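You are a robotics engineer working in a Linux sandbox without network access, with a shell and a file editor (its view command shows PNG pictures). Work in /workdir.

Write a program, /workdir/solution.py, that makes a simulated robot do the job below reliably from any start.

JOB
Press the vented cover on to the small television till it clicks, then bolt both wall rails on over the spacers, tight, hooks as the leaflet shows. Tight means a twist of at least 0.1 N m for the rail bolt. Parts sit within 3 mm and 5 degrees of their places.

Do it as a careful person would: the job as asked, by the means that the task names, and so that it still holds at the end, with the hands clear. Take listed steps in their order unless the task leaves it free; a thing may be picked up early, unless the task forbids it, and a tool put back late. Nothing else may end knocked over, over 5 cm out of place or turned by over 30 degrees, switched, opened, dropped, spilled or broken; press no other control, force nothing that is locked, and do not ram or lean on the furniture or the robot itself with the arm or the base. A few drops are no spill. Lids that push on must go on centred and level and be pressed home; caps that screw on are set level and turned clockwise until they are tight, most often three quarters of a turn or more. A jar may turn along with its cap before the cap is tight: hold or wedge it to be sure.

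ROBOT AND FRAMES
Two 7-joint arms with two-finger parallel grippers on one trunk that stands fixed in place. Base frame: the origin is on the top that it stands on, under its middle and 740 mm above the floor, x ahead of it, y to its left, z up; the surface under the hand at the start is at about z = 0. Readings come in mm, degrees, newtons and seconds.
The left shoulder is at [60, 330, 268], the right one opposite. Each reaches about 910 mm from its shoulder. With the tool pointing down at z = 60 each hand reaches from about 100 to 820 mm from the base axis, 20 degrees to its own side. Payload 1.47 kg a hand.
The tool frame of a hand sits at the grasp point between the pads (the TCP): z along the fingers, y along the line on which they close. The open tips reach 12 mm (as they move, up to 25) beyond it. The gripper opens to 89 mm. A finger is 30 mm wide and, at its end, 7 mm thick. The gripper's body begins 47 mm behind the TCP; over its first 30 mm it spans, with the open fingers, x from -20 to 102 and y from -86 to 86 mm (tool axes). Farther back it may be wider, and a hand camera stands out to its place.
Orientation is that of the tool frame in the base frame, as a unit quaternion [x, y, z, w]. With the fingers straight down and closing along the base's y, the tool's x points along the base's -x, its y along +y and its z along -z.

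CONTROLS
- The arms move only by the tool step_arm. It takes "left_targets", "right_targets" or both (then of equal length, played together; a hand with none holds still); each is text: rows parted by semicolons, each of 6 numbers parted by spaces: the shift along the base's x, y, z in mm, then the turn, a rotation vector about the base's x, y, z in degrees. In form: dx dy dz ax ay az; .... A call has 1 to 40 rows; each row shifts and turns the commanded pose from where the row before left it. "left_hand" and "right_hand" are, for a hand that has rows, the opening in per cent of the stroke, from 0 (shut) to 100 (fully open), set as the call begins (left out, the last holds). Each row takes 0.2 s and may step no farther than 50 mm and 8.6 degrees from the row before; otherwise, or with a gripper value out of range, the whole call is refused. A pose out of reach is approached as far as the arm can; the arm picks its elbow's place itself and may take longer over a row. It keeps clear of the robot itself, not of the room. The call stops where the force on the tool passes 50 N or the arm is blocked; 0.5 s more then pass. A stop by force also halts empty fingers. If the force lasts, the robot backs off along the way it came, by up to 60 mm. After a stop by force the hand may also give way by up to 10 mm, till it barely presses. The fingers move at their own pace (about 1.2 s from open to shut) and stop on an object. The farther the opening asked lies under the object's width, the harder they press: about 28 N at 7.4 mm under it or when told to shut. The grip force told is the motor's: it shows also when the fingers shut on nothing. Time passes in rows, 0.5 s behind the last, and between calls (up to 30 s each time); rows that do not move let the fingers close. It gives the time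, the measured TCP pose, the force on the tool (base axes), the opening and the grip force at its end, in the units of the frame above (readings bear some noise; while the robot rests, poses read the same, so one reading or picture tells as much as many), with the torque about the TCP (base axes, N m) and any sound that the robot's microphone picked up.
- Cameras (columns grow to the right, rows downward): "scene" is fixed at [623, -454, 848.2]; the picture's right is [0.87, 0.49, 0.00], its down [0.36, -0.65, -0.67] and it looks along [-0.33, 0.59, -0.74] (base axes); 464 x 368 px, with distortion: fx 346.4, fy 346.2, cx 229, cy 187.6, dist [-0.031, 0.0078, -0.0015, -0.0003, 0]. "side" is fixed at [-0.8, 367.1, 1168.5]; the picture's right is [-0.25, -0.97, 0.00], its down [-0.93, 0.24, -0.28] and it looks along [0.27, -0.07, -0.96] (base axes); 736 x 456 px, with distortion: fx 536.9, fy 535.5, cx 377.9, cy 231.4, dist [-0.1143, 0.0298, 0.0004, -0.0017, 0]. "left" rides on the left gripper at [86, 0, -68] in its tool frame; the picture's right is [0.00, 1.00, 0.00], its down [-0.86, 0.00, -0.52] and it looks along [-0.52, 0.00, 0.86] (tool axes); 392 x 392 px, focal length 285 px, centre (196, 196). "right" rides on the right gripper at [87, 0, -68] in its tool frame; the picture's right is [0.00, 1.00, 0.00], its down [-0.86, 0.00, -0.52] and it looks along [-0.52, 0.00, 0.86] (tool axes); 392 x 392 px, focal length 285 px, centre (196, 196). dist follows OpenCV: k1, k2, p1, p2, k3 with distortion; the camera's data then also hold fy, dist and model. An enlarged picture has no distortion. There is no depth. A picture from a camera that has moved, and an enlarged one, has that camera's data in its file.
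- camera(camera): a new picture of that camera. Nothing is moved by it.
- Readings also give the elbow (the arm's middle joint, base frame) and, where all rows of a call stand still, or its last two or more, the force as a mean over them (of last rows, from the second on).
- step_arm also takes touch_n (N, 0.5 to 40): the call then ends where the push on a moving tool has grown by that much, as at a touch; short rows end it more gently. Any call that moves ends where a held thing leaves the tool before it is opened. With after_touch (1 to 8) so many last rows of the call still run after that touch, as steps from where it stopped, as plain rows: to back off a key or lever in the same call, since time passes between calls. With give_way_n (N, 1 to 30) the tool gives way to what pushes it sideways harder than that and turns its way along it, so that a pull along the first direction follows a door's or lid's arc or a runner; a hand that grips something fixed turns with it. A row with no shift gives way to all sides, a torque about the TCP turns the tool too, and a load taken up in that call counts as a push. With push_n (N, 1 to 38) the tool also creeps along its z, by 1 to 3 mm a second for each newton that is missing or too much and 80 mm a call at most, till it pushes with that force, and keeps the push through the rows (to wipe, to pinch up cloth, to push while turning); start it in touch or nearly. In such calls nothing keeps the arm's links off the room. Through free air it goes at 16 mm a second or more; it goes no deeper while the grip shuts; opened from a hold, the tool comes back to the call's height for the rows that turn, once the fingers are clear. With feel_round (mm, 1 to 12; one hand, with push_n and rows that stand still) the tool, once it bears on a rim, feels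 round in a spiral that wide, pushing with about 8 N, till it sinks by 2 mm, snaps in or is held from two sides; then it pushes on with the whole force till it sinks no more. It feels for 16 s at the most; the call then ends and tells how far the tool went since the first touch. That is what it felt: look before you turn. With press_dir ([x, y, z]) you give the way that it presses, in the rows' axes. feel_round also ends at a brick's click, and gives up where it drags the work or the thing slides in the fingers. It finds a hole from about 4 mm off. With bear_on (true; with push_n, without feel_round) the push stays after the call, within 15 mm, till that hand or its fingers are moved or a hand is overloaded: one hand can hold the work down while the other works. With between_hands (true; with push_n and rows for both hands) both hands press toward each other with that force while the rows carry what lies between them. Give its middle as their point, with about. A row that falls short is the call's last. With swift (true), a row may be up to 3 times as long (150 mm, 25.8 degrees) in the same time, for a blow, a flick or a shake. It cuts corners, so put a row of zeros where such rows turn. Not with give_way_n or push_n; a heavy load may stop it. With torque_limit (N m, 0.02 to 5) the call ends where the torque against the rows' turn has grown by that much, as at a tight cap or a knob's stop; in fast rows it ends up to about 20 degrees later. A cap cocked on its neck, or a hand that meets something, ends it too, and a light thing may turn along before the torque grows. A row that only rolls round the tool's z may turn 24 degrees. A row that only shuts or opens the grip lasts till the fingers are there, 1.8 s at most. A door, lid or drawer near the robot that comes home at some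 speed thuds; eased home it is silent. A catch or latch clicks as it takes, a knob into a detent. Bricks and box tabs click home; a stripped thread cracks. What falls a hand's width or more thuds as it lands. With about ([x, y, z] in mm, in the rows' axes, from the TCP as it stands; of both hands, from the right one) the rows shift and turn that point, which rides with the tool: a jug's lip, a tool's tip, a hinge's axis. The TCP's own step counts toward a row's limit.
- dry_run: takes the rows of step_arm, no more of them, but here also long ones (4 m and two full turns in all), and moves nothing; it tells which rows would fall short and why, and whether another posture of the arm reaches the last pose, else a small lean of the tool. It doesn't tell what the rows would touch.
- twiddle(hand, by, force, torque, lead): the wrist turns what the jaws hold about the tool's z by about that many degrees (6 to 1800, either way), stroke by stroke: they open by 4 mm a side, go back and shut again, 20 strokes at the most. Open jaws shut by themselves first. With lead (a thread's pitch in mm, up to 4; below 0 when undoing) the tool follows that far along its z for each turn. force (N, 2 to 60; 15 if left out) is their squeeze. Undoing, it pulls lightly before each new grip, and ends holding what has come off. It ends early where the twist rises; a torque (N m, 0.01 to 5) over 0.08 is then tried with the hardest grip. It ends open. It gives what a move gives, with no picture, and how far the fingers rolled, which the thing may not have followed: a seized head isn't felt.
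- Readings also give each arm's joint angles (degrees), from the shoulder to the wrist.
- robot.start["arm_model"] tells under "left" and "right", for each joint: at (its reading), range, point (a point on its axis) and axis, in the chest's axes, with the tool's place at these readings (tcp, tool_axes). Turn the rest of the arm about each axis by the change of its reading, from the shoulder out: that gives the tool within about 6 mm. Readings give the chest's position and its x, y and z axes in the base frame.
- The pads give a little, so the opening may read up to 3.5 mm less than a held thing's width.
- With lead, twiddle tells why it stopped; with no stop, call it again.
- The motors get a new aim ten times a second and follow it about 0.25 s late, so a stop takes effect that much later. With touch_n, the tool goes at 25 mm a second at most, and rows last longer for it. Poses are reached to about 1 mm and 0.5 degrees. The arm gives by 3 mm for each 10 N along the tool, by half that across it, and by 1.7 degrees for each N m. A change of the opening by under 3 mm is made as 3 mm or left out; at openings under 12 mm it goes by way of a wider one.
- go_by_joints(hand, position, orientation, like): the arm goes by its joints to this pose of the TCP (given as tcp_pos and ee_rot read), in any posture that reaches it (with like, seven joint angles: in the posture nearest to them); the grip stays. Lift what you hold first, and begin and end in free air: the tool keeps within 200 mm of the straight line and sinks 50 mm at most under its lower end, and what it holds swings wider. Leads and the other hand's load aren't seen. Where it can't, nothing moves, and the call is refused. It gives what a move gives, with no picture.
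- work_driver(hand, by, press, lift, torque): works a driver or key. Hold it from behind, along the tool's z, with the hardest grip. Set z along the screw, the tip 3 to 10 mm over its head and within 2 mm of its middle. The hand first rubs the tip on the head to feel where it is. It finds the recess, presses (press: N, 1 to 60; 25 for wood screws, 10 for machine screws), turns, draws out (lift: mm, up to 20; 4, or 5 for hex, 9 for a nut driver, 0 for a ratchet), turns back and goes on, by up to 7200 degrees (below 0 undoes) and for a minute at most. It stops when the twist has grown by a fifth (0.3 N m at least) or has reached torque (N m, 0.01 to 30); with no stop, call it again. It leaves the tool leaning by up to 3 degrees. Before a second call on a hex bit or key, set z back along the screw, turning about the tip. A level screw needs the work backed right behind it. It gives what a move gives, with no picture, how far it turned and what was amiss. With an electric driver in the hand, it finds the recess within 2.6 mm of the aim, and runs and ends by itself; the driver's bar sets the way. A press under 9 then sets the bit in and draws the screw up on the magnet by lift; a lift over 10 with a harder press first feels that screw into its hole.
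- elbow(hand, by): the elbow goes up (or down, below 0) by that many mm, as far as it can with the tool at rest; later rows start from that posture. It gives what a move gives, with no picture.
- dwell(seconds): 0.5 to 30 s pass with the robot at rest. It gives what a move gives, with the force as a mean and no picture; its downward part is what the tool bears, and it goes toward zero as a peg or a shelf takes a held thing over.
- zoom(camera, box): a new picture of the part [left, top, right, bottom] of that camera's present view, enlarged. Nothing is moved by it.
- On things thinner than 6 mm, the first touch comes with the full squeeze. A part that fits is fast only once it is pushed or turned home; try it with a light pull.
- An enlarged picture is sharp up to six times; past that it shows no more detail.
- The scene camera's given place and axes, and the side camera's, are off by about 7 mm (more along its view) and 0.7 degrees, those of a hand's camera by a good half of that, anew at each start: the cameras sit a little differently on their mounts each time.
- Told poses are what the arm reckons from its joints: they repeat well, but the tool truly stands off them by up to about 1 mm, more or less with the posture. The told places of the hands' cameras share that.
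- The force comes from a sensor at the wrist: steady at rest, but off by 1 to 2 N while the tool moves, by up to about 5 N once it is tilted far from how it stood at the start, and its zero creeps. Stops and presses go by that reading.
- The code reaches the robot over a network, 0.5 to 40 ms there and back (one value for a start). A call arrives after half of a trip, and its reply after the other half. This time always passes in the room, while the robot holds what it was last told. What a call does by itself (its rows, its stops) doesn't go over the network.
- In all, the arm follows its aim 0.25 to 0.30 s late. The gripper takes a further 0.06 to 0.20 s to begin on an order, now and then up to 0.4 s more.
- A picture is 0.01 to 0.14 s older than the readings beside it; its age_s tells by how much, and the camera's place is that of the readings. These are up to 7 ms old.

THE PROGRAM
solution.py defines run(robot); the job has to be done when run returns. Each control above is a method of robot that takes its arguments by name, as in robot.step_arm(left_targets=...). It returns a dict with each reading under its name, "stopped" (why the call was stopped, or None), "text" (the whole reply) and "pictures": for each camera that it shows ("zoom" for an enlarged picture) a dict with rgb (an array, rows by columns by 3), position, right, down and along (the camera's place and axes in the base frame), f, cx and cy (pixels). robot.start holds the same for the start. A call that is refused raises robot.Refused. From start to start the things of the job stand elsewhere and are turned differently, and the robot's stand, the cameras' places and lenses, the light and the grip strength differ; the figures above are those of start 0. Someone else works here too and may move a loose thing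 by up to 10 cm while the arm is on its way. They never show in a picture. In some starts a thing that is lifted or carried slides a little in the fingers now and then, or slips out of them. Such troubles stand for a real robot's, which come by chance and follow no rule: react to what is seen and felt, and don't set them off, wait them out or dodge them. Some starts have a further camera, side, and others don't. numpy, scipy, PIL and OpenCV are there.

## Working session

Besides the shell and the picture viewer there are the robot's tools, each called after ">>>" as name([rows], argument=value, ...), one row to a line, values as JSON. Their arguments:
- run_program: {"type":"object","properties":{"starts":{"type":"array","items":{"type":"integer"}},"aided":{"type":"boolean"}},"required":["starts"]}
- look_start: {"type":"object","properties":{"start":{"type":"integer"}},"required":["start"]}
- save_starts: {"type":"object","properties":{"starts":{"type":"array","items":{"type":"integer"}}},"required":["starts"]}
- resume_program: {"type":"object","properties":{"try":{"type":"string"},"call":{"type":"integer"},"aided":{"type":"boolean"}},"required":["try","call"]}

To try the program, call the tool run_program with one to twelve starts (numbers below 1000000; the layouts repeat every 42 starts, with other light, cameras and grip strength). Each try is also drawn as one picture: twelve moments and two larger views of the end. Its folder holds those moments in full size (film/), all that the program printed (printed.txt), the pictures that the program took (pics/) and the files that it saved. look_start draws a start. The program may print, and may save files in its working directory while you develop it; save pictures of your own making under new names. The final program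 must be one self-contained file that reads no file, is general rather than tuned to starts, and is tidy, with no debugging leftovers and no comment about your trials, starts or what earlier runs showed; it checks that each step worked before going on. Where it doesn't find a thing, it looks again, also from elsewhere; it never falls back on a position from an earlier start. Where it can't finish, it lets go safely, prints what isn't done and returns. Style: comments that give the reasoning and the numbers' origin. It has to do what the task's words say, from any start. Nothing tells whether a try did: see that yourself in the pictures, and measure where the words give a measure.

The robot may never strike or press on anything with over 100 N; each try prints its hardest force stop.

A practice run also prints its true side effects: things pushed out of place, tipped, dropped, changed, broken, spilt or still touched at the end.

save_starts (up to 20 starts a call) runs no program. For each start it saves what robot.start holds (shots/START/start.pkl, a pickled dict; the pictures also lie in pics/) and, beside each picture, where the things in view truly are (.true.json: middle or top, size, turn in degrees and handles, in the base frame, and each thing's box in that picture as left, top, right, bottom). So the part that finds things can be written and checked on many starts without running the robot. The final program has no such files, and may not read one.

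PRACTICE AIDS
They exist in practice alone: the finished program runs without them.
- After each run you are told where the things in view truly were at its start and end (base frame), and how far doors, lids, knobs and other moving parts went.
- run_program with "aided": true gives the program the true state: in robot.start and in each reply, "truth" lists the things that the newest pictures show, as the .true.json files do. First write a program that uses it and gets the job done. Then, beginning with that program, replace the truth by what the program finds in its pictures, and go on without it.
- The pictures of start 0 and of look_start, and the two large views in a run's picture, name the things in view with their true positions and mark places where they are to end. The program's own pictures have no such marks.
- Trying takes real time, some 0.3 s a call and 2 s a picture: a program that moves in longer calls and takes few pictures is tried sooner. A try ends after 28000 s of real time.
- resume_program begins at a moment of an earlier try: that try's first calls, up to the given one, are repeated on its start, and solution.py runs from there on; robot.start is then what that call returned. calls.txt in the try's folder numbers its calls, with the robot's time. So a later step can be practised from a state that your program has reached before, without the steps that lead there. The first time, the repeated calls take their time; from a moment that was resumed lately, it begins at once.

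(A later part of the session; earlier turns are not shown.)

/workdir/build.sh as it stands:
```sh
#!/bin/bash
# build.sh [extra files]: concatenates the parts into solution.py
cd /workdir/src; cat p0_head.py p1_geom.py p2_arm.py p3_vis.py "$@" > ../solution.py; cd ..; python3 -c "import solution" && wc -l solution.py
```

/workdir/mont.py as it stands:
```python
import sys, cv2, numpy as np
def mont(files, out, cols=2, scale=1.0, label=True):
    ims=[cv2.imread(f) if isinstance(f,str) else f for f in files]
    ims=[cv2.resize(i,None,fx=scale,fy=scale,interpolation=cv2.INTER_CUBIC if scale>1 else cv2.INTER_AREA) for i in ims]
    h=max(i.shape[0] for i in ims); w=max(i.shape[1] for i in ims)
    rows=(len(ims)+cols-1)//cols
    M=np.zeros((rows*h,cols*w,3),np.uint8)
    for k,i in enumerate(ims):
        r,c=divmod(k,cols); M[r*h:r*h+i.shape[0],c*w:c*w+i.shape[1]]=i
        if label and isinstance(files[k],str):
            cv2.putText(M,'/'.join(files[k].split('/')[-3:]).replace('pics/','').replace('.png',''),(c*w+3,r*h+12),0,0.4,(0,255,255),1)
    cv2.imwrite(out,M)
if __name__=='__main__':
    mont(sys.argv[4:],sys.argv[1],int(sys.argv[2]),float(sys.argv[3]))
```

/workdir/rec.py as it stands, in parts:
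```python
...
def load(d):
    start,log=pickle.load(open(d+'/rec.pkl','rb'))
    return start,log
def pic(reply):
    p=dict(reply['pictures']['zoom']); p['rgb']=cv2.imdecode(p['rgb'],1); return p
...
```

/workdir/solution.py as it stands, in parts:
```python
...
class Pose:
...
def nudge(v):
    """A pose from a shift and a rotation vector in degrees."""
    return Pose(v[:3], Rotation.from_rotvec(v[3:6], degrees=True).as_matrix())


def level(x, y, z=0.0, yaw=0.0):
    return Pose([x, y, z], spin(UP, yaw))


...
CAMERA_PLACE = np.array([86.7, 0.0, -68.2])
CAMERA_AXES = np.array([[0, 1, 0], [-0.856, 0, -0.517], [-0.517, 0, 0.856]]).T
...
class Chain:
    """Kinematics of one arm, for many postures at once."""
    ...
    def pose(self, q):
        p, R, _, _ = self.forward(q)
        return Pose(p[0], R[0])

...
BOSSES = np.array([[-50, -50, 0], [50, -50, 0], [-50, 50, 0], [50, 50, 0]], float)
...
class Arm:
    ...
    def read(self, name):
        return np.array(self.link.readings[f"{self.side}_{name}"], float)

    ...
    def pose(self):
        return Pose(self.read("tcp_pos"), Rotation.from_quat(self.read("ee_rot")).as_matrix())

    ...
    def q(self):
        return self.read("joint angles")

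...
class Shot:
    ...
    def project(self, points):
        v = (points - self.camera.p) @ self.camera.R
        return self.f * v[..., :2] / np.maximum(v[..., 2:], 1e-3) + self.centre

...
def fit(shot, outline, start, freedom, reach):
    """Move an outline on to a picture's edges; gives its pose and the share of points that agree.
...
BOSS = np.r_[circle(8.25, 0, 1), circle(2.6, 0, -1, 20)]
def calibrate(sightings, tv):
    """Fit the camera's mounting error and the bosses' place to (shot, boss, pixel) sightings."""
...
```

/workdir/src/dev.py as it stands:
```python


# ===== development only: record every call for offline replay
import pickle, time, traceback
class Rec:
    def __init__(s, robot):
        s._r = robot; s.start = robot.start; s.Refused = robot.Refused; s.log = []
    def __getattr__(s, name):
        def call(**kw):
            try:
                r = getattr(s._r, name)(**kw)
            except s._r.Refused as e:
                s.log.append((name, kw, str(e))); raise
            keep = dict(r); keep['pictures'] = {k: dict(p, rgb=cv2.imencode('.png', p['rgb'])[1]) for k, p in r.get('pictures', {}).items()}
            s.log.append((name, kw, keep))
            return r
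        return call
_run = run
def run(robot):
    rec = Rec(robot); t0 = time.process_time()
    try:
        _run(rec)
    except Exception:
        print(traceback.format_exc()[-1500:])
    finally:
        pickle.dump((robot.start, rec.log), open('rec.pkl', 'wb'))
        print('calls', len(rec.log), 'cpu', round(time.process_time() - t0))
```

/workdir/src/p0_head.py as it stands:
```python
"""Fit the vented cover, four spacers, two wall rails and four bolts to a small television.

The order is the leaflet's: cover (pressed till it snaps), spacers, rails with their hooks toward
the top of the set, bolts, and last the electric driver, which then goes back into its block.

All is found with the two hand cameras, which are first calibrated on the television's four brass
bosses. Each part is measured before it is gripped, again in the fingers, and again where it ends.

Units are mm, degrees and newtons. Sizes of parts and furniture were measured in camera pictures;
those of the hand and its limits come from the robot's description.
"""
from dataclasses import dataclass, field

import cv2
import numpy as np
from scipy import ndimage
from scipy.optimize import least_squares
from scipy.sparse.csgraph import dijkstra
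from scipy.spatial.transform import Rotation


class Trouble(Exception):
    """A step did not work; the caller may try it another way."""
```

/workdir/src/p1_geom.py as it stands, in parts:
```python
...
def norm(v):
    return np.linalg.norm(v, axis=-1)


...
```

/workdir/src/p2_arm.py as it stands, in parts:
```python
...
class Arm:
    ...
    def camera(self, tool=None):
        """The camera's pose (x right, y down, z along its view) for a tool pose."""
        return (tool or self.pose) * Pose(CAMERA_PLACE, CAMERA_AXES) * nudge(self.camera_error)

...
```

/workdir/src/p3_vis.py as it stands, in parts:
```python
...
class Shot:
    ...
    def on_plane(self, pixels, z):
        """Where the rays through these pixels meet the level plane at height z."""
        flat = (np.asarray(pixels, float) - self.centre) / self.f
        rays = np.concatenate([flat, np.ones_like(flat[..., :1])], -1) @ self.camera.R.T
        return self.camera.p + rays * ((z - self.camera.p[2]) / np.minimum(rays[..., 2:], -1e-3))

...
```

>>> run_program(starts=[3,5,11,14,18,23,28,35,38,39])

```text
start 3: the program ran to its end; ended at 79 s after 81 calls; force stops 0; side effects: none; picture: runs/014_start3/film.png
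truly, at the start (base frame, mm): rail spacer middle [438.0, 248.0, 7.0], turned 95.0 degrees; rail spacer middle [379.0, 316.0, 7.0], turned 42.0 degrees; rail spacer middle [543.0, 353.0, 7.0], turned 90.0 degrees; short wall rail middle [316.0, -484.0, 13.0], turned -87.0 degrees; short wall rail middle [357.0, -546.0, 13.0], turned 86.0 degrees; vented cover middle [192.0, 155.0, 19.0], turned 18.0 degrees; rail bolt middle [165.0, -531.0, 13.0], turned -178.0 degrees; rail bolt middle [410.0, -601.0, 13.0], turned -112.0 degrees; rail bolt middle [460.0, -608.0, 13.0], turned -19.0 degrees; leaflet middle [631.0, -190.0, 133.0], turned -90.0 degrees; cross screwdriver middle [523.0, 169.0, 15.0], turned -105.0 degrees; small television middle [357.0, -190.0, 33.0], turned -90.0 degrees
truly, at the end (base frame, mm): rail spacer middle [438.0, 248.0, 7.0], turned 95.0 degrees; rail spacer middle [379.0, 316.0, 7.0], turned 42.0 degrees; rail spacer middle [543.0, 353.0, 7.0], turned 90.0 degrees; short wall rail middle [316.0, -484.0, 13.0], turned -87.0 degrees; short wall rail middle [357.0, -546.0, 13.0], turned 86.0 degrees; vented cover middle [192.0, 155.0, 19.0], turned 18.0 degrees; rail bolt middle [165.0, -531.0, 13.0], turned -178.0 degrees; rail bolt middle [410.0, -601.0, 13.0], turned -112.0 degrees; rail bolt middle [460.0, -608.0, 13.0], turned -19.0 degrees; small television middle [357.0, -190.0, 33.0], turned -90.0 degrees
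truly, parts that move: way bar (green end pushed in: it drives in; red: o slides from -5 (shut) to 5 (open) mm: 5 at the start, 5 to 5 on the way, 5 at the end; electric cross screwdriver shaft turns from 0 (shut) to 360 (open) degrees: 0 at the start, 0 to 0 on the way, 0 at the end
board [ 353. -193.   45.] [ 348.2 -195.1   55. ] 0.0 0.67
right 32 [-1.98 -0.4   5.61  0.22  0.21 -0.07] [ 350.27 -190.28    0.  ] -0.05 0.09
left 32 [-4.62 -1.98 -8.43 -0.48 -0.4  -0.  ] [ 350.29 -190.7     0.  ] -0.07 0.25
calls 81 cpu 3

start 5: the program ran to its end; ended at 70 s after 77 calls; force stops 0; side effects: none; picture: runs/014_start5/film.png
truly, at the start (base frame, mm): rail spacer middle [387.0, 661.0, 7.0], turned -140.0 degrees; rail spacer middle [472.0, 513.0, 7.0], turned 98.0 degrees; rail spacer middle [328.0, 728.0, 7.0], turned -126.0 degrees; rail spacer middle [406.0, 504.0, 7.0], turned -6.0 degrees; short wall rail middle [63.0, -154.0, 13.0], turned 9.0 degrees; short wall rail middle [146.0, 83.0, 13.0], turned 15.0 degrees; vented cover middle [266.0, 601.0, 19.0], turned -99.0 degrees; rail bolt middle [366.0, -271.0, 13.0], turned -158.0 degrees; rail bolt middle [340.0, -165.0, 13.0], turned -49.0 degrees; rail bolt middle [274.0, -139.0, 13.0], turned -54.0 degrees; rail bolt middle [305.0, -128.0, 13.0], turned 76.0 degrees; electric cross screwdriver middle [429.0, -122.0, 159.0], turned -63.0 degrees; way bar (green end pushed in: it drives in; red: o middle [425.0, -124.0, 108.0], slid to 5.0 (shut -5.0, open 5.0); electric cross screwdriver shaft middle [430.0, -121.0, 55.0], turned to 0.0 degrees (shut 0.0, open 360.0); tool block middle [430.0, -121.0, 35.0], turned -63.0 degrees; leaflet middle [631.0, 210.0, 133.0], turned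 -90.0 degrees
truly, at the end (base frame, mm): rail spacer middle [387.0, 661.0, 7.0], turned -140.0 degrees; rail spacer middle [472.0, 513.0, 7.0], turned 98.0 degrees; rail spacer middle [328.0, 728.0, 7.0], turned -126.0 degrees; rail spacer middle [406.0, 504.0, 7.0], turned -6.0 degrees; short wall rail middle [63.0, -154.0, 13.0], turned 9.0 degrees; short wall rail middle [146.0, 83.0, 13.0], turned 15.0 degrees; vented cover middle [266.0, 601.0, 19.0], turned -99.0 degrees; rail bolt middle [366.0, -271.0, 13.0], turned -158.0 degrees; rail bolt middle [340.0, -165.0, 13.0], turned -49.0 degrees; rail bolt middle [274.0, -139.0, 13.0], turned -54.0 degrees; rail bolt middle [305.0, -128.0, 13.0], turned 76.0 degrees; small television middle [357.0, 210.0, 33.0], turned -90.0 degrees; electric cross screwdriver middle [429.0, -122.0, 159.0], turned -63.0 degrees; way bar (green end pushed in: it drives in; red: o middle [425.0, -124.0, 108.0], slid to 5.0 (shut -5.0, open 5.0); leaflet middle [631.0, 210.0, 133.0], turned -90.0 degrees; tool block middle [430.0, -121.0, 35.0], turned -63.0 degrees
truly, parts that move: way bar (green end pushed in: it drives in; red: o slides from -5 (shut) to 5 (open) mm: 5 at the start, 5 to 5 on the way, 5 at the end; electric cross screwdriver shaft turns from 0 (shut) to 360 (open) degrees: 0 at the start, 0 to 0 on the way, 0 at the end
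board [347. 203.  45.] [343.1 204.5  55. ] 0.0 0.66
right 32 [-3.61 -5.06 -3.22  0.25  0.52 -0.25] [349.85 210.24   0.  ] -0.14 0.38
left 32 [ 1.63 -1.07  2.63  0.05  0.01  0.06] [349.69 209.94   0.  ] 0.06 0.13
calls 77 cpu 2

start 11: the program ran to its end; ended at 75 s after 78 calls; force stops 0; side effects: none; picture: runs/014_start11/film.png
truly, at the start (base frame, mm): rail spacer middle [274.0, 758.0, 7.0], turned -166.0 degrees; rail spacer middle [331.0, 729.0, 7.0], turned -108.0 degrees; rail spacer middle [398.0, 535.0, 7.0], turned -139.0 degrees; rail spacer middle [556.0, 754.0, 7.0], turned -162.0 degrees; short wall rail middle [377.0, -101.0, 13.0], turned -96.0 degrees; short wall rail middle [101.0, -98.0, 13.0], turned 1.0 degrees; vented cover middle [249.0, 555.0, 19.0], turned 177.0 degrees; rail bolt middle [103.0, -242.0, 13.0], turned 63.0 degrees; rail bolt middle [492.0, -345.0, 13.0], turned -51.0 degrees; electric cross screwdriver middle [581.0, -121.0, 159.0], turned -95.0 degrees; way bar (green end pushed in: it drives in; red: o middle [576.0, -121.0, 108.0], slid to 5.0 (shut -5.0, open 5.0); electric cross screwdriver shaft middle [582.0, -121.0, 55.0], turned to 0.0 degrees (shut 0.0, open 360.0); leaflet middle [628.0, 193.0, 133.0], turned -91.0 degrees; tool block middle [582.0, -122.0, 35.0], turned -95.0 degrees; small television middle [357.0, 210.0, 33.0], turned -90.0 degrees; cross screwdriver middle [496.0, 602.0, 15.0], turned -72.0 degrees
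truly, at the end (base frame, mm): rail spacer middle [274.0, 758.0, 7.0], turned -166.0 degrees; rail spacer middle [331.0, 729.0, 7.0], turned -108.0 degrees; rail spacer middle [398.0, 535.0, 7.0], turned -139.0 degrees; rail spacer middle [556.0, 754.0, 7.0], turned -162.0 degrees; short wall rail middle [377.0, -101.0, 13.0], turned -96.0 degrees; short wall rail middle [101.0, -98.0, 13.0], turned 1.0 degrees; vented cover middle [249.0, 555.0, 19.0], turned 177.0 degrees; rail bolt middle [103.0, -242.0, 13.0], turned 63.0 degrees; rail bolt middle [163.0, -250.0, 13.0], turned -150.0 degrees; rail bolt middle [492.0, -345.0, 13.0], turned -51.0 degrees; rail bolt middle [294.0, -157.0, 13.0], turned 68.0 degrees; small television middle [357.0, 210.0, 33.0], turned -90.0 degrees; leaflet middle [628.0, 193.0, 133.0], turned -91.0 degrees
truly, parts that move: way bar (green end pushed in: it drives in; red: o slides from -5 (shut) to 5 (open) mm: 5 at the start, 5 to 5 on the way, 5 at the end; electric cross screwdriver shaft turns from 0 (shut) to 360 (open) degrees: 0 at the start, 0 to 0 on the way, 0 at the end
board [351. 207.  45.] [348.5 208.6  55. ] 0.0 0.66
right 32 [ 1.11  0.87 -3.05  0.13 -0.07  0.08] [349.13 210.35   0.  ] 0.08 0.13
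left 31 [ 2.39  0.67  7.01  0.27  0.04 -0.16] [350.06 210.44   0.  ] 0.3 0.16
calls 78 cpu 2

start 14: the program ran to its end; ended at 72 s after 78 calls; force stops 0; side effects: none; picture: runs/014_start14/film.png
truly, at the start (base frame, mm): rail spacer middle [431.0, 581.0, 7.0], turned -37.0 degrees; rail spacer middle [424.0, 435.0, 7.0], turned 98.0 degrees; rail spacer middle [456.0, 673.0, 7.0], turned 22.0 degrees; rail spacer middle [60.0, 224.0, 7.0], turned -85.0 degrees; short wall rail middle [310.0, -187.0, 13.0], turned -91.0 degrees; short wall rail middle [385.0, -360.0, 13.0], turned 106.0 degrees; vented cover middle [210.0, 524.0, 19.0], turned -107.0 degrees; rail bolt middle [109.0, -125.0, 13.0], turned 136.0 degrees; rail bolt middle [281.0, -250.0, 13.0], turned -112.0 degrees; rail bolt middle [158.0, -265.0, 13.0], turned 170.0 degrees; rail bolt middle [187.0, -270.0, 13.0], turned -61.0 degrees; leaflet middle [581.0, 110.0, 133.0], turned -90.0 degrees; electric cross screwdriver middle [468.0, -214.0, 159.0], turned -85.0 degrees; small television middle [307.0, 110.0, 33.0], turned -90.0 degrees; way bar (green end pushed in: it drives in; red: o middle [463.0, -214.0, 108.0], slid to 5.0 (shut -5.0, open 5.0); cross screwdriver middle [538.0, 463.0, 15.0], turned -100.0 degrees
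truly, at the end (base frame, mm): rail spacer middle [431.0, 581.0, 7.0], turned -37.0 degrees; rail spacer middle [424.0, 435.0, 7.0], turned 98.0 degrees; rail spacer middle [456.0, 673.0, 7.0], turned 22.0 degrees; rail spacer middle [60.0, 224.0, 7.0], turned -85.0 degrees; short wall rail middle [310.0, -187.0, 13.0], turned -91.0 degrees; short wall rail middle [385.0, -360.0, 13.0], turned 106.0 degrees; vented cover middle [210.0, 524.0, 19.0], turned -107.0 degrees; rail bolt middle [109.0, -125.0, 13.0], turned 136.0 degrees; rail bolt middle [281.0, -250.0, 13.0], turned -112.0 degrees; rail bolt middle [158.0, -265.0, 13.0], turned 170.0 degrees; rail bolt middle [187.0, -270.0, 13.0], turned -61.0 degrees; small television middle [307.0, 110.0, 33.0], turned -90.0 degrees
truly, parts that move: way bar (green end pushed in: it drives in; red: o slides from -5 (shut) to 5 (open) mm: 5 at the start, 5 to 5 on the way, 5 at the end; electric cross screwdriver shaft turns from 0 (shut) to 360 (open) degrees: 0 at the start, 0 to 0 on the way, 0 at the end
board [307. 107.  45.] [303.5 107.3  55. ] 0.0 0.68
right 32 [-1.64  1.18  6.28  0.19 -0.48  0.03] [299.57 110.22   0.  ] -0.04 0.12
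posture [ 29.8   2.3  14.2 117.3 -12.4  82.9 155.7] [ 41.   2.   3. 117. -12.  83. 155.]
left 32 [ 4.18 -1.94  4.58  0.16 -0.02 -0.21] [299.69 109.57   0.  ] -0.02 0.12
calls 78 cpu 2

start 18: the program ran to its end; ended at 73 s after 78 calls; force stops 0; side effects: none; picture: runs/014_start18/film.png
truly, at the start (base frame, mm): rail spacer middle [480.0, 278.0, 7.0], turned -81.0 degrees; rail spacer middle [153.0, -14.0, 7.0], turned 104.0 degrees; rail spacer middle [483.0, 343.0, 7.0], turned 88.0 degrees; rail spacer middle [469.0, 232.0, 7.0], turned -82.0 degrees; short wall rail middle [118.0, -546.0, 13.0], turned 56.0 degrees; short wall rail middle [154.0, -161.0, 13.0], turned -161.0 degrees; vented cover middle [269.0, 366.0, 19.0], turned 105.0 degrees; rail bolt middle [431.0, -384.0, 13.0], turned -116.0 degrees; rail bolt middle [413.0, -450.0, 13.0], turned 142.0 degrees; rail bolt middle [337.0, -400.0, 13.0], turned 44.0 degrees; rail bolt middle [538.0, -532.0, 13.0], turned 34.0 degrees; leaflet middle [631.0, -90.0, 133.0], turned -90.0 degrees; small television middle [357.0, -90.0, 33.0], turned -90.0 degrees; electric cross screwdriver middle [550.0, -442.0, 159.0], turned -94.0 degrees; cross screwdriver middle [551.0, 241.0, 15.0], turned -76.0 degrees; way bar (green end pushed in: it drives in; red: o middle [546.0, -442.0, 108.0], slid to 5.0 (shut -5.0, open 5.0)
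truly, at the end (base frame, mm): rail spacer middle [480.0, 278.0, 7.0], turned -81.0 degrees; rail spacer middle [153.0, -14.0, 7.0], turned 104.0 degrees; rail spacer middle [483.0, 343.0, 7.0], turned 88.0 degrees; rail spacer middle [469.0, 232.0, 7.0], turned -82.0 degrees; short wall rail middle [118.0, -546.0, 13.0], turned 56.0 degrees; short wall rail middle [154.0, -161.0, 13.0], turned -161.0 degrees; vented cover middle [269.0, 366.0, 19.0], turned 105.0 degrees; rail bolt middle [431.0, -384.0, 13.0], turned -116.0 degrees; rail bolt middle [413.0, -450.0, 13.0], turned 142.0 degrees; rail bolt middle [337.0, -400.0, 13.0], turned 44.0 degrees; rail bolt middle [538.0, -532.0, 13.0], turned 34.0 degrees; small television middle [357.0, -90.0, 33.0], turned -90.0 degrees
truly, parts that move: way bar (green end pushed in: it drives in; red: o slides from -5 (shut) to 5 (open) mm: 5 at the start, 5 to 5 on the way, 5 at the end; electric cross screwdriver shaft turns from 0 (shut) to 360 (open) degrees: 0 at the start, 0 to 0 on the way, 0 at the end
board [360. -95.  45.] [356.2 -96.9  55. ] 0.0 0.69
right 32 [-4.26  0.53  2.42  0.01 -0.11  0.2 ] [349.26 -90.21   0.  ] 0.4 0.4
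left 32 [ 0.09 -3.13 -1.95  0.34 -0.14 -0.14] [349.55 -89.83   0.  ] -0.14 0.23
calls 78 cpu 2

start 23: the program ran to its end; ended at 76 s after 79 calls; force stops 0; side effects: none; picture: runs/014_start23/film.png
truly, at the start (base frame, mm): rail spacer middle [365.0, 583.0, 7.0], turned -2.0 degrees; rail spacer middle [355.0, 499.0, 7.0], turned -40.0 degrees; rail spacer middle [304.0, 490.0, 7.0], turned 1.0 degrees; rail spacer middle [134.0, 268.0, 7.0], turned -28.0 degrees; short wall rail middle [421.0, -252.0, 13.0], turned -3.0 degrees; short wall rail middle [265.0, -293.0, 13.0], turned 73.0 degrees; vented cover middle [106.0, 578.0, 19.0], turned 105.0 degrees; rail bolt middle [173.0, -73.0, 13.0], turned -107.0 degrees; rail bolt middle [58.0, -49.0, 13.0], turned 14.0 degrees; rail bolt middle [122.0, -146.0, 13.0], turned 55.0 degrees; rail bolt middle [440.0, -118.0, 13.0], turned 6.0 degrees; electric cross screwdriver middle [531.0, -126.0, 159.0], turned -121.0 degrees; way bar (green end pushed in: it drives in; red: o middle [527.0, -123.0, 108.0], slid to 5.0 (shut -5.0, open 5.0); small television middle [357.0, 210.0, 33.0], turned -90.0 degrees; electric cross screwdriver shaft middle [531.0, -126.0, 55.0], turned to 0.0 degrees (shut 0.0, open 360.0); leaflet middle [631.0, 210.0, 133.0], turned -90.0 degrees
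truly, at the end (base frame, mm): rail spacer middle [365.0, 583.0, 7.0], turned -2.0 degrees; rail spacer middle [355.0, 499.0, 7.0], turned -40.0 degrees; rail spacer middle [304.0, 490.0, 7.0], turned 1.0 degrees; rail spacer middle [134.0, 268.0, 7.0], turned -28.0 degrees; short wall rail middle [421.0, -252.0, 13.0], turned -3.0 degrees; short wall rail middle [265.0, -293.0, 13.0], turned 73.0 degrees; vented cover middle [106.0, 578.0, 19.0], turned 105.0 degrees; rail bolt middle [173.0, -73.0, 13.0], turned -107.0 degrees; rail bolt middle [58.0, -49.0, 13.0], turned 14.0 degrees; rail bolt middle [122.0, -146.0, 13.0], turned 55.0 degrees; rail bolt middle [440.0, -118.0, 13.0], turned 6.0 degrees; small television middle [357.0, 210.0, 33.0], turned -90.0 degrees; leaflet middle [631.0, 210.0, 133.0], turned -90.0 degrees; electric cross screwdriver middle [531.0, -126.0, 159.0], turned -121.0 degrees
truly, parts that move: way bar (green end pushed in: it drives in; red: o slides from -5 (shut) to 5 (open) mm: 5 at the start, 5 to 5 on the way, 5 at the end; electric cross screwdriver shaft turns from 0 (shut) to 360 (open) degrees: 0 at the start, 0 to 0 on the way, 0 at the end
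board [353. 212.  45.] [349.7 213.1  55. ] 0.0 0.65
right 32 [ 0.87  0.57  7.74 -0.12 -0.16  0.13] [349.95 210.15   0.  ] 0.07 0.14
left 32 [-1.35  1.96  0.36 -0.24  0.02  0.17] [349.6  209.56   0.  ] -0.1 0.17
calls 79 cpu 3

start 28: the program ran to its end; ended at 73 s after 78 calls; force stops 0; side effects: none; picture: runs/014_start28/film.png
truly, at the start (base frame, mm): rail spacer middle [607.0, 555.0, 7.0], turned -40.0 degrees; rail spacer middle [490.0, 463.0, 7.0], turned 10.0 degrees; rail spacer middle [97.0, 205.0, 7.0], turned 134.0 degrees; rail spacer middle [402.0, 378.0, 7.0], turned 74.0 degrees; short wall rail middle [96.0, -19.0, 13.0], turned -178.0 degrees; short wall rail middle [255.0, -260.0, 13.0], turned 92.0 degrees; vented cover middle [207.0, 498.0, 19.0], turned 37.0 degrees; rail bolt middle [445.0, -206.0, 13.0], turned 99.0 degrees; rail bolt middle [361.0, -216.0, 13.0], turned -62.0 degrees; rail bolt middle [278.0, -169.0, 13.0], turned 75.0 degrees; rail bolt middle [410.0, -198.0, 13.0], turned -97.0 degrees; leaflet middle [631.0, 110.0, 133.0], turned -90.0 degrees; small television middle [357.0, 110.0, 33.0], turned -90.0 degrees; cross screwdriver middle [559.0, 489.0, 15.0], turned -91.0 degrees; electric cross screwdriver middle [556.0, -246.0, 159.0], turned -89.0 degrees; way bar (green end pushed in: it drives in; red: o middle [551.0, -246.0, 108.0], slid to 5.0 (shut -5.0, open 5.0)
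truly, at the end (base frame, mm): rail spacer middle [607.0, 555.0, 7.0], turned -40.0 degrees; rail spacer middle [490.0, 463.0, 7.0], turned 10.0 degrees; rail spacer middle [97.0, 205.0, 7.0], turned 134.0 degrees; rail spacer middle [402.0, 378.0, 7.0], turned 74.0 degrees; short wall rail middle [96.0, -19.0, 13.0], turned -178.0 degrees; short wall rail middle [255.0, -260.0, 13.0], turned 92.0 degrees; vented cover middle [207.0, 498.0, 19.0], turned 37.0 degrees; rail bolt middle [445.0, -206.0, 13.0], turned 99.0 degrees; rail bolt middle [361.0, -216.0, 13.0], turned -62.0 degrees; rail bolt middle [278.0, -169.0, 13.0], turned 75.0 degrees; rail bolt middle [410.0, -198.0, 13.0], turned -97.0 degrees; small television middle [357.0, 110.0, 33.0], turned -90.0 degrees
truly, parts that move: way bar (green end pushed in: it drives in; red: o slides from -5 (shut) to 5 (open) mm: 5 at the start, 5 to 5 on the way, 5 at the end
board [347. 109.  45.] [344.3 109.2  55. ] 0.0 0.68
right 32 [-2.83 -3.31 -2.84  0.12  0.68  0.05] [349.47 110.28   0.  ] 0.02 0.1
left 31 [-2.78  0.6  -0.34  0.05 -0.03 -0.13] [349.91 110.62   0.  ] 0.19 0.12
calls 78 cpu 2

start 35: the program ran to its end; ended at 73 s after 79 calls; force stops 0; side effects: none; picture: runs/014_start35/film.png
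truly, at the start (base frame, mm): rail spacer middle [456.0, 676.0, 7.0], turned 13.0 degrees; rail spacer middle [475.0, 765.0, 7.0], turned 67.0 degrees; rail spacer middle [420.0, 488.0, 7.0], turned -97.0 degrees; rail spacer middle [465.0, 499.0, 7.0], turned -7.0 degrees; short wall rail middle [184.0, -167.0, 13.0], turned -69.0 degrees; short wall rail middle [140.0, 110.0, 13.0], turned -168.0 degrees; vented cover middle [286.0, 599.0, 19.0], turned -156.0 degrees; rail bolt middle [327.0, -279.0, 13.0], turned -69.0 degrees; rail bolt middle [372.0, -132.0, 13.0], turned 43.0 degrees; rail bolt middle [455.0, -213.0, 13.0], turned -58.0 degrees; rail bolt middle [374.0, -289.0, 13.0], turned -36.0 degrees; electric cross screwdriver middle [463.0, -132.0, 159.0], turned -99.0 degrees; way bar (green end pushed in: it drives in; red: o middle [459.0, -131.0, 108.0], slid to 5.0 (shut -5.0, open 5.0); tool block middle [464.0, -132.0, 35.0], turned -99.0 degrees; leaflet middle [631.0, 210.0, 133.0], turned -90.0 degrees; small television middle [357.0, 210.0, 33.0], turned -90.0 degrees
truly, at the end (base frame, mm): rail spacer middle [456.0, 676.0, 7.0], turned 13.0 degrees; rail spacer middle [475.0, 765.0, 7.0], turned 67.0 degrees; rail spacer middle [420.0, 488.0, 7.0], turned -97.0 degrees; rail spacer middle [465.0, 499.0, 7.0], turned -7.0 degrees; short wall rail middle [184.0, -167.0, 13.0], turned -69.0 degrees; short wall rail middle [140.0, 110.0, 13.0], turned -168.0 degrees; vented cover middle [286.0, 599.0, 19.0], turned -156.0 degrees; rail bolt middle [327.0, -279.0, 13.0], turned -69.0 degrees; rail bolt middle [372.0, -132.0, 13.0], turned 43.0 degrees; rail bolt middle [455.0, -213.0, 13.0], turned -58.0 degrees; rail bolt middle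 [374.0, -289.0, 13.0], turned -36.0 degrees; small television middle [357.0, 210.0, 33.0], turned -90.0 degrees; electric cross screwdriver middle [463.0, -132.0, 159.0], turned -99.0 degrees; way bar (green end pushed in: it drives in; red: o middle [459.0, -131.0, 108.0], slid to 5.0 (shut -5.0, open 5.0); leaflet middle [631.0, 210.0, 133.0], turned -90.0 degrees
truly, parts that move: way bar (green end pushed in: it drives in; red: o slides from -5 (shut) to 5 (open) mm: 5 at the start, 5 to 5 on the way, 5 at the end; electric cross screwdriver shaft turns from 0 (shut) to 360 (open) degrees: 0 at the start, 0 to 0 on the way, 0 at the end
board [352. 202.  45.] [349.3 204.5  55. ] 0.0 0.66
right 32 [ 1.14 -0.87 -9.07  0.16 -0.12 -0.32] [350.4  209.77   0.  ] -0.07 0.13
left 32 [ 0.68 -0.11 -4.75  0.61 -0.3  -0.31] [349.92 210.06   0.  ] 0.09 0.13
calls 79 cpu 3

start 38: the program ran to its end; ended at 73 s after 79 calls; force stops 0; side effects: none; picture: runs/014_start38/film.png
truly, at the start (base frame, mm): rail spacer middle [497.0, 126.0, 7.0], turned -62.0 degrees; rail spacer middle [294.0, 164.0, 7.0], turned 50.0 degrees; rail spacer middle [413.0, 159.0, 7.0], turned -85.0 degrees; rail spacer middle [122.0, -72.0, 7.0], turned -56.0 degrees; short wall rail middle [330.0, -480.0, 13.0], turned -88.0 degrees; short wall rail middle [50.0, -574.0, 13.0], turned 0.0 degrees; vented cover middle [171.0, 169.0, 19.0], turned -83.0 degrees; rail bolt middle [458.0, -479.0, 13.0], turned 24.0 degrees; rail bolt middle [435.0, -645.0, 13.0], turned -158.0 degrees; rail bolt middle [464.0, -680.0, 13.0], turned 53.0 degrees; rail bolt middle [249.0, -547.0, 13.0], turned 64.0 degrees; leaflet middle [627.0, -189.0, 133.0], turned -91.0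 degrees; small television middle [357.0, -190.0, 33.0], turned -90.0 degrees; cross screwdriver middle [598.0, 175.0, 15.0], turned -90.0 degrees
truly, at the end (base frame, mm): rail spacer middle [497.0, 126.0, 7.0], turned -62.0 degrees; rail spacer middle [294.0, 164.0, 7.0], turned 50.0 degrees; rail spacer middle [413.0, 159.0, 7.0], turned -85.0 degrees; rail spacer middle [122.0, -72.0, 7.0], turned -56.0 degrees; short wall rail middle [330.0, -480.0, 13.0], turned -88.0 degrees; short wall rail middle [50.0, -574.0, 13.0], turned 0.0 degrees; vented cover middle [171.0, 169.0, 19.0], turned -83.0 degrees; rail bolt middle [458.0, -479.0, 13.0], turned 24.0 degrees; rail bolt middle [435.0, -645.0, 13.0], turned -158.0 degrees; rail bolt middle [464.0, -680.0, 13.0], turned 53.0 degrees; rail bolt middle [249.0, -547.0, 13.0], turned 64.0 degrees; small television middle [357.0, -190.0, 33.0], turned -90.0 degrees
truly, parts that move: way bar (green end pushed in: it drives in; red: o slides from -5 (shut) to 5 (open) mm: 5 at the start, 5 to 5 on the way, 5 at the end; electric cross screwdriver shaft turns from 0 (shut) to 360 (open) degrees: 0 at the start, 0 to 0 on the way, 0 at the end
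board [ 348. -191.   45.] [ 346.2 -193.4   55. ] 0.0 0.69
right 32 [-2.83 -1.47  4.7   0.25  0.1   0.07] [ 349.64 -189.15    0.  ] -0.02 0.21
left 32 [-3.55  0.95 -2.93  0.19 -0.05 -0.18] [ 349.25 -190.06    0.  ] -0.05 0.29
calls 79 cpu 2

start 39: the program ran to its end; ended at 76 s after 79 calls; force stops 0; side effects: none; picture: runs/014_start39/film.png
truly, at the start (base frame, mm): rail spacer middle [405.0, 725.0, 7.0], turned -130.0 degrees; rail spacer middle [134.0, 396.0, 7.0], turned -93.0 degrees; rail spacer middle [540.0, 465.0, 7.0], turned -124.0 degrees; rail spacer middle [427.0, 600.0, 7.0], turned -164.0 degrees; short wall rail middle [310.0, -74.0, 13.0], turned -87.0 degrees; short wall rail middle [79.0, -186.0, 13.0], turned -43.0 degrees; vented cover middle [198.0, 593.0, 19.0], turned 19.0 degrees; rail bolt middle [386.0, -253.0, 13.0], turned 54.0 degrees; rail bolt middle [467.0, -173.0, 13.0], turned 40.0 degrees; rail bolt middle [239.0, -311.0, 13.0], turned 73.0 degrees; rail bolt middle [322.0, -160.0, 13.0], turned 177.0 degrees; electric cross screwdriver middle [554.0, -115.0, 159.0], turned -93.0 degrees; coin middle [170.0, 992.0, 209.0], turned -90.0 degrees; way bar (green end pushed in: it drives in; red: o middle [549.0, -115.0, 108.0], slid to 5.0 (shut -5.0, open 5.0); job card middle [-20.0, 1032.0, 208.0], turned 0.0 degrees; small television middle [357.0, 210.0, 33.0], turned -90.0 degrees
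truly, at the end (base frame, mm): rail spacer middle [405.0, 725.0, 7.0], turned -130.0 degrees; rail spacer middle [134.0, 396.0, 7.0], turned -93.0 degrees; rail spacer middle [540.0, 465.0, 7.0], turned -124.0 degrees; rail spacer middle [427.0, 600.0, 7.0], turned -164.0 degrees; short wall rail middle [310.0, -74.0, 13.0], turned -87.0 degrees; short wall rail middle [79.0, -186.0, 13.0], turned -43.0 degrees; vented cover middle [198.0, 593.0, 19.0], turned 19.0 degrees; rail bolt middle [386.0, -253.0, 13.0], turned 54.0 degrees; rail bolt middle [467.0, -173.0, 13.0], turned 40.0 degrees; rail bolt middle [239.0, -311.0, 13.0], turned 73.0 degrees; rail bolt middle [322.0, -160.0, 13.0], turned 177.0 degrees; small television middle [357.0, 210.0, 33.0], turned -90.0 degrees; leaflet middle [631.0, 210.0, 133.0], turned -90.0 degrees
truly, parts that move: way bar (green end pushed in: it drives in; red: o slides from -5 (shut) to 5 (open) mm: 5 at the start, 5 to 5 on the way, 5 at the end; electric cross screwdriver shaft turns from 0 (shut) to 360 (open) degrees: 0 at the start, 0 to 0 on the way, 0 at the end
board [353. 207.  45.] [348.2 208.8  55. ] 0.0 0.66
right 32 [ 2.09 -0.49 -5.94 -0.21 -0.03  0.26] [349.92 209.29   0.  ] -0.05 0.13
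left 32 [ 0.   -3.07  0.65 -0.03 -0.15 -0.03] [349.93 209.65   0.  ] -0.01 0.08
calls 79 cpu 2
```

```bash
cd /workdir
cat >> rec.py <<'E'
def shots(log,start=None,S=None,errs=None):
    """yields (call no, side, Shot, readings, raw picture)"""
    rd=dict(start or {})
    for i,(n,kw,r) in enumerate(log,1):
        if isinstance(r,str): continue
        rd.update(r)
        if n=='zoom':
            d=pic(r);side=kw['camera']
            u,_,vt=np.linalg.svd(np.array([d['right'],d['down'],d['along']]).T@S.CAMERA_AXES.T)
            tool=S.Pose(rd[side+'_tcp_pos'],u@vt)
            cam=tool*S.Pose(S.CAMERA_PLACE,S.CAMERA_AXES)
            if errs: cam=cam*S.nudge(errs[side])
            yield i,side,S.Shot(d['rgb'],d['f'],np.array([d['cx'],d['cy']])-.5,tool,cam),dict(rd),d
E
cat > /tmp/calvar.py <<'E'
import sys; sys.path.insert(0,'/workdir')
import solution as S, glob,re,pickle
from solution import *
from rec import *
for d in sorted(glob.glob('runs/014_*')):
    st,log=load(d); SS=list(shots(log,st,S))
    txt=open(d+'/printed.txt').read()
    for side in('right','left'):
        m=re.search(side+r' \d+ \[(.*?)\] \[(.*?)\] (\S+)',txt); err=np.array(m[1].split(),float); tvp=np.array(m[2].split(),float)
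        tv=level(*tvp[:2],0,float(m[3])); ch=Chain(st,side)
        cal=[x for x in SS[2:] if x[1]==side][:8]; sight=[]
        for i,_,shot,rd,raw in cal:
            shot.camera=shot.camera*nudge(err)
            for k,b in enumerate(BOSSES):
                p,ag=fit(shot,BOSS,tv*level(0,0,55)*Pose(b),[3,3,0,0,0,0],1.5)
                if ag>.6: sight.append((shot,k,shot.project(p.p)))
        out=[]
        for var in('tcp','cam','fk','avg','camage'):
            for i,_,shot,rd,raw in cal:
                a=np.array(rd[side+'_tcp_pos']); b=np.array(raw['position'])-shot.tool.R@CAMERA_PLACE; c=ch.pose(np.array(rd[side+'_joint angles'])).p
                shot.tool.p={'tcp':a,'cam':b,'fk':c,'avg':(a+b)/2,'camage':(b+c)/2}[var]
            e,t,rms=calibrate(sight,tv); out.append(f'{var} {rms:.2f}')
        dif=np.array([np.array(raw['position'])-shot.tool.R@CAMERA_PLACE-rd[side+'_tcp_pos'] for i,_,shot,rd,raw in cal])
        print(d[9:],side,*out,'cam-tcp',dif.mean(0).round(1),dif.std(0).round(2))
E
python3 /tmp/calvar.py
```

```text
start11 right tcp 0.13 cam 0.15 fk 0.23 avg 0.11 camage 0.16 cam-tcp [-0.4 -0.7 -0.5] [0.2  0.11 0.23]
start11 left tcp 0.16 cam 0.15 fk 0.24 avg 0.14 camage 0.19 cam-tcp [0.1 0.4 0.2] [0.18 0.15 0.18]
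start14 right tcp 0.12 cam 0.13 fk 0.31 avg 0.11 camage 0.19 cam-tcp [ 0.2 -1.1 -0.3] [0.23 0.13 0.15]
start14 left tcp 0.12 cam 0.18 fk 0.20 avg 0.13 camage 0.17 cam-tcp [-0.6  0.4  0.4] [0.19 0.21 0.18]
start18 right tcp 0.40 cam 0.39 fk 0.47 avg 0.39 camage 0.42 cam-tcp [-0.6 -0.2 -0.5] [0.18 0.16 0.25]
start18 left tcp 0.23 cam 0.27 fk 0.26 avg 0.23 camage 0.24 cam-tcp [0.3 0.3 0.1] [0.2  0.21 0.13]
start23 right tcp 0.14 cam 0.20 fk 0.28 avg 0.17 camage 0.20 cam-tcp [ 0.1  0.5 -0.4] [0.12 0.13 0.27]
start23 left tcp 0.17 cam 0.14 fk 0.22 avg 0.13 camage 0.13 cam-tcp [ 0.2 -0.2  0.1] [0.11 0.26 0.14]
start28 right tcp 0.10 cam 0.15 fk 0.22 avg 0.10 camage 0.15 cam-tcp [ 0.4  0.6 -0.4] [0.21 0.14 0.17]
start28 left tcp 0.13 cam 0.16 fk 0.19 avg 0.12 camage 0.12 cam-tcp [ 0.  -0.3  0.3] [0.21 0.23 0.21]
start3 right tcp 0.09 cam 0.11 fk 0.24 avg 0.09 camage 0.13 cam-tcp [-0.5  0.2 -0.4] [0.19 0.09 0.19]
start3 left tcp 0.25 cam 0.21 fk 0.21 avg 0.22 camage 0.17 cam-tcp [0.6 0.2 0.1] [0.11 0.24 0.14]
start35 right tcp 0.13 cam 0.18 fk 0.33 avg 0.13 camage 0.23 cam-tcp [-0.3 -0.8 -0.4] [0.18 0.2  0.16]
start35 left tcp 0.13 cam 0.13 fk 0.18 avg 0.12 camage 0.13 cam-tcp [-0.1  0.5  0.2] [0.18 0.15 0.14]
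start38 right tcp 0.21 cam 0.20 fk 0.25 avg 0.20 camage 0.21 cam-tcp [ 0.7  0.2 -0.3] [0.15 0.1  0.16]
start38 left tcp 0.29 cam 0.29 fk 0.34 avg 0.28 camage 0.29 cam-tcp [-0.3 -0.3  0.3] [0.21 0.17 0.18]
start39 right tcp 0.13 cam 0.18 fk 0.20 avg 0.14 camage 0.17 cam-tcp [-1.1  0.3 -0.4] [0.21 0.12 0.27]
start39 left tcp 0.08 cam 0.19 fk 0.24 avg 0.11 camage 0.14 cam-tcp [0.5 0.2 0.3] [0.16 0.24 0.23]
start5 right tcp 0.38 cam 0.45 fk 0.44 avg 0.42 camage 0.41 cam-tcp [ 0.4  0.7 -0.3] [0.19 0.12 0.14]
start5 left tcp 0.13 cam 0.14 fk 0.19 avg 0.11 camage 0.14 cam-tcp [ 0.2 -0.4  0.1] [0.22 0.14 0.23]
```

```bash
cd /workdir; cat > surv.py <<'E'
import solution as S, glob,re,pickle,os
from solution import *
from rec import *
def stitch(q):
    t=[s.rgb.astype(np.float32) for s in q]
    t[1]*=t[0][:,-2:].sum()/t[1][:,:2].sum(); t[3]*=t[2][:,-2:].sum()/t[3][:,:2].sum()
    a,b=np.hstack(t[:2]),np.hstack(t[2:]); b*=a[-2:].sum()/b[:2].sum()
    q[0].rgb=np.vstack([a,b]); return q[0]
def panos(d):
    st,log=load(d); txt=open(d+'/printed.txt').read(); errs={}
    for side in('right','left'):
        m=re.search(side+r' \d+ \[(.*?)\] \[(.*?)\] (\S+)',txt); errs[side]=np.array(m[1].split(),float); tv=level(*np.array(m[2].split(),float)[:2],0,float(m[3]))
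    SS=list(shots(log,st,S,errs)); out=[]
    for k,(i,side,shot,rd,raw) in enumerate(SS):
        if log[i-1][1]['box']==[0,0,196,196]: out.append((side,stitch([x[2] for x in SS[k:k+4]]),rd))
    return st,tv,out
E
python3 - <<'E'
from surv import *
from mont import mont
ims=[]
for s,ks in((5,(0,1)),(14,(0,)),(38,(3,))):
    st,tv,P=panos(f'runs/014_start{s}')
    for k in ks:
        im=P[k][1].rgb; f=cv2.GaussianBlur(im,(0,0),1)
        w=np.log((f[...,0]+6)/(f[...,2]+6))
        ims+=[np.clip(im,0,255).astype(np.uint8)[...,::-1],cv2.applyColorMap(np.clip((w+.2)*255,0,255).astype(np.uint8),cv2.COLORMAP_TURBO)]
mont(ims,'v/a.png',4,0.62)
E
```

```text
(no output)
```

View /workdir/v/a.png

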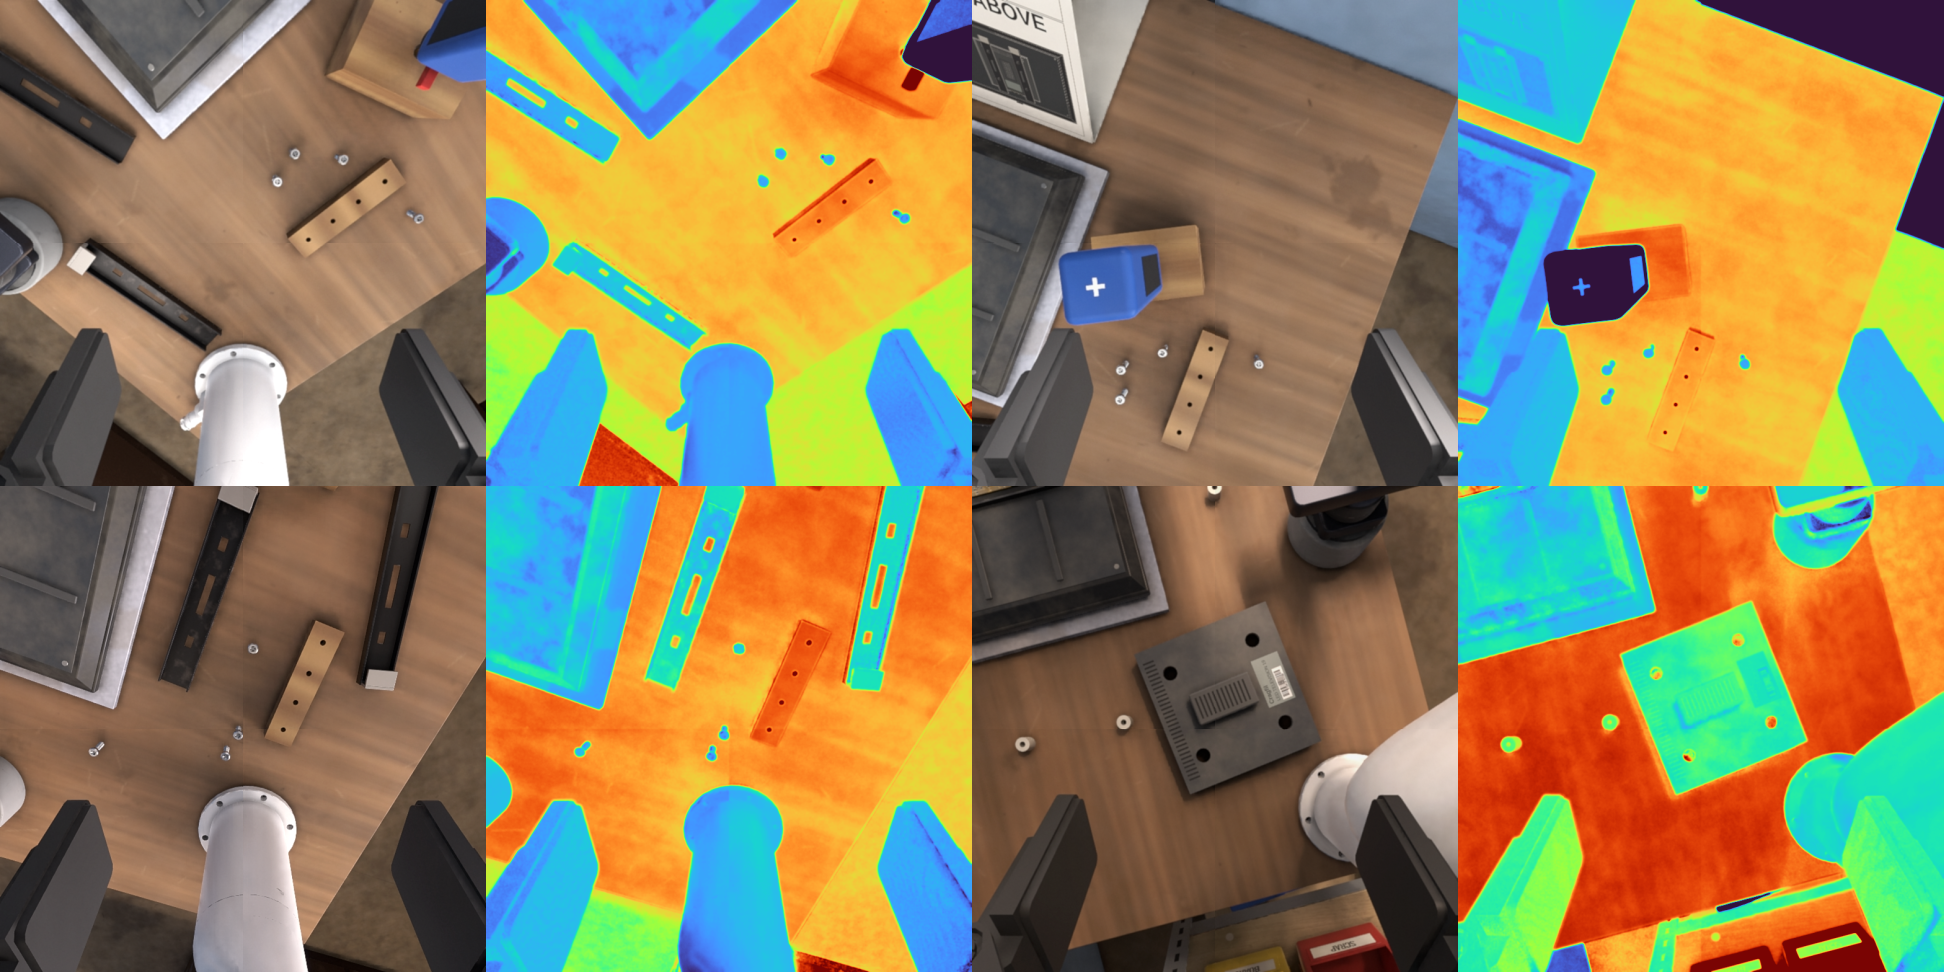

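```bash
cd /workdir; python3 - <<'E'
from surv import *
from mont import mont
ims=[]
for s,ks in((5,(0,1)),(14,(0,)),(38,(0,)),(18,(1,)),(35,(0,))):
    st,tv,P=panos(f'runs/014_start{s}')
    for k in ks:
        im=P[k][1].rgb; f=np.log(cv2.GaussianBlur(im,(0,0),1.5)+4)
        w=(f[...,1]-f[...,2])-(f[...,0]-f[...,1]); sat=f[...,0]-f[...,2]
        w=w-np.median(w[sat>.45])
        ims+=[cv2.applyColorMap(np.clip((w+.1)*255/.3,0,255).astype(np.uint8),cv2.COLORMAP_TURBO)]
mont(ims,'v/a.png',3,0.55)
st,tv,P=panos('runs/014_start5')
a,b=P[0][1],P[1][1]
ha=np.array([[385,181],[358,202],[333,221],[308,240]])/.62; hb=(np.array([[1211,349],[1200,377],[1189,405],[1179,433]])-[972,0])/.62
for z in(14,18,22,26): print(z,(a.on_plane(ha,z)-b.on_plane(hb,z))[:,:2].mean(0).round(1),norm(np.diff(a.on_plane(ha,z),axis=0)).round(1))
print(a.camera.p,b.camera.p)
print(a.on_plane(np.array([[391,160],[405,181],[303,256],[288,234]])/.62,20).round())
E
```

```text
14 [ 1.4 -2. ] [35.3 33.7 35. ]
18 [-0.4 -0.8] [34.9 33.3 34.7]
22 [-2.2  0.5] [34.5 33.  34.3]
26 [-4.1  1.8] [34.1 32.6 33.9]
[290.07357375 -58.75750087 392.66093145] [ 474.59959973 -174.74279027  422.6717574 ]
[[ 377. -200.   20.]
 [ 376. -228.   20.]
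 [ 242. -227.   20.]
 [ 245. -194.   20.]]
```

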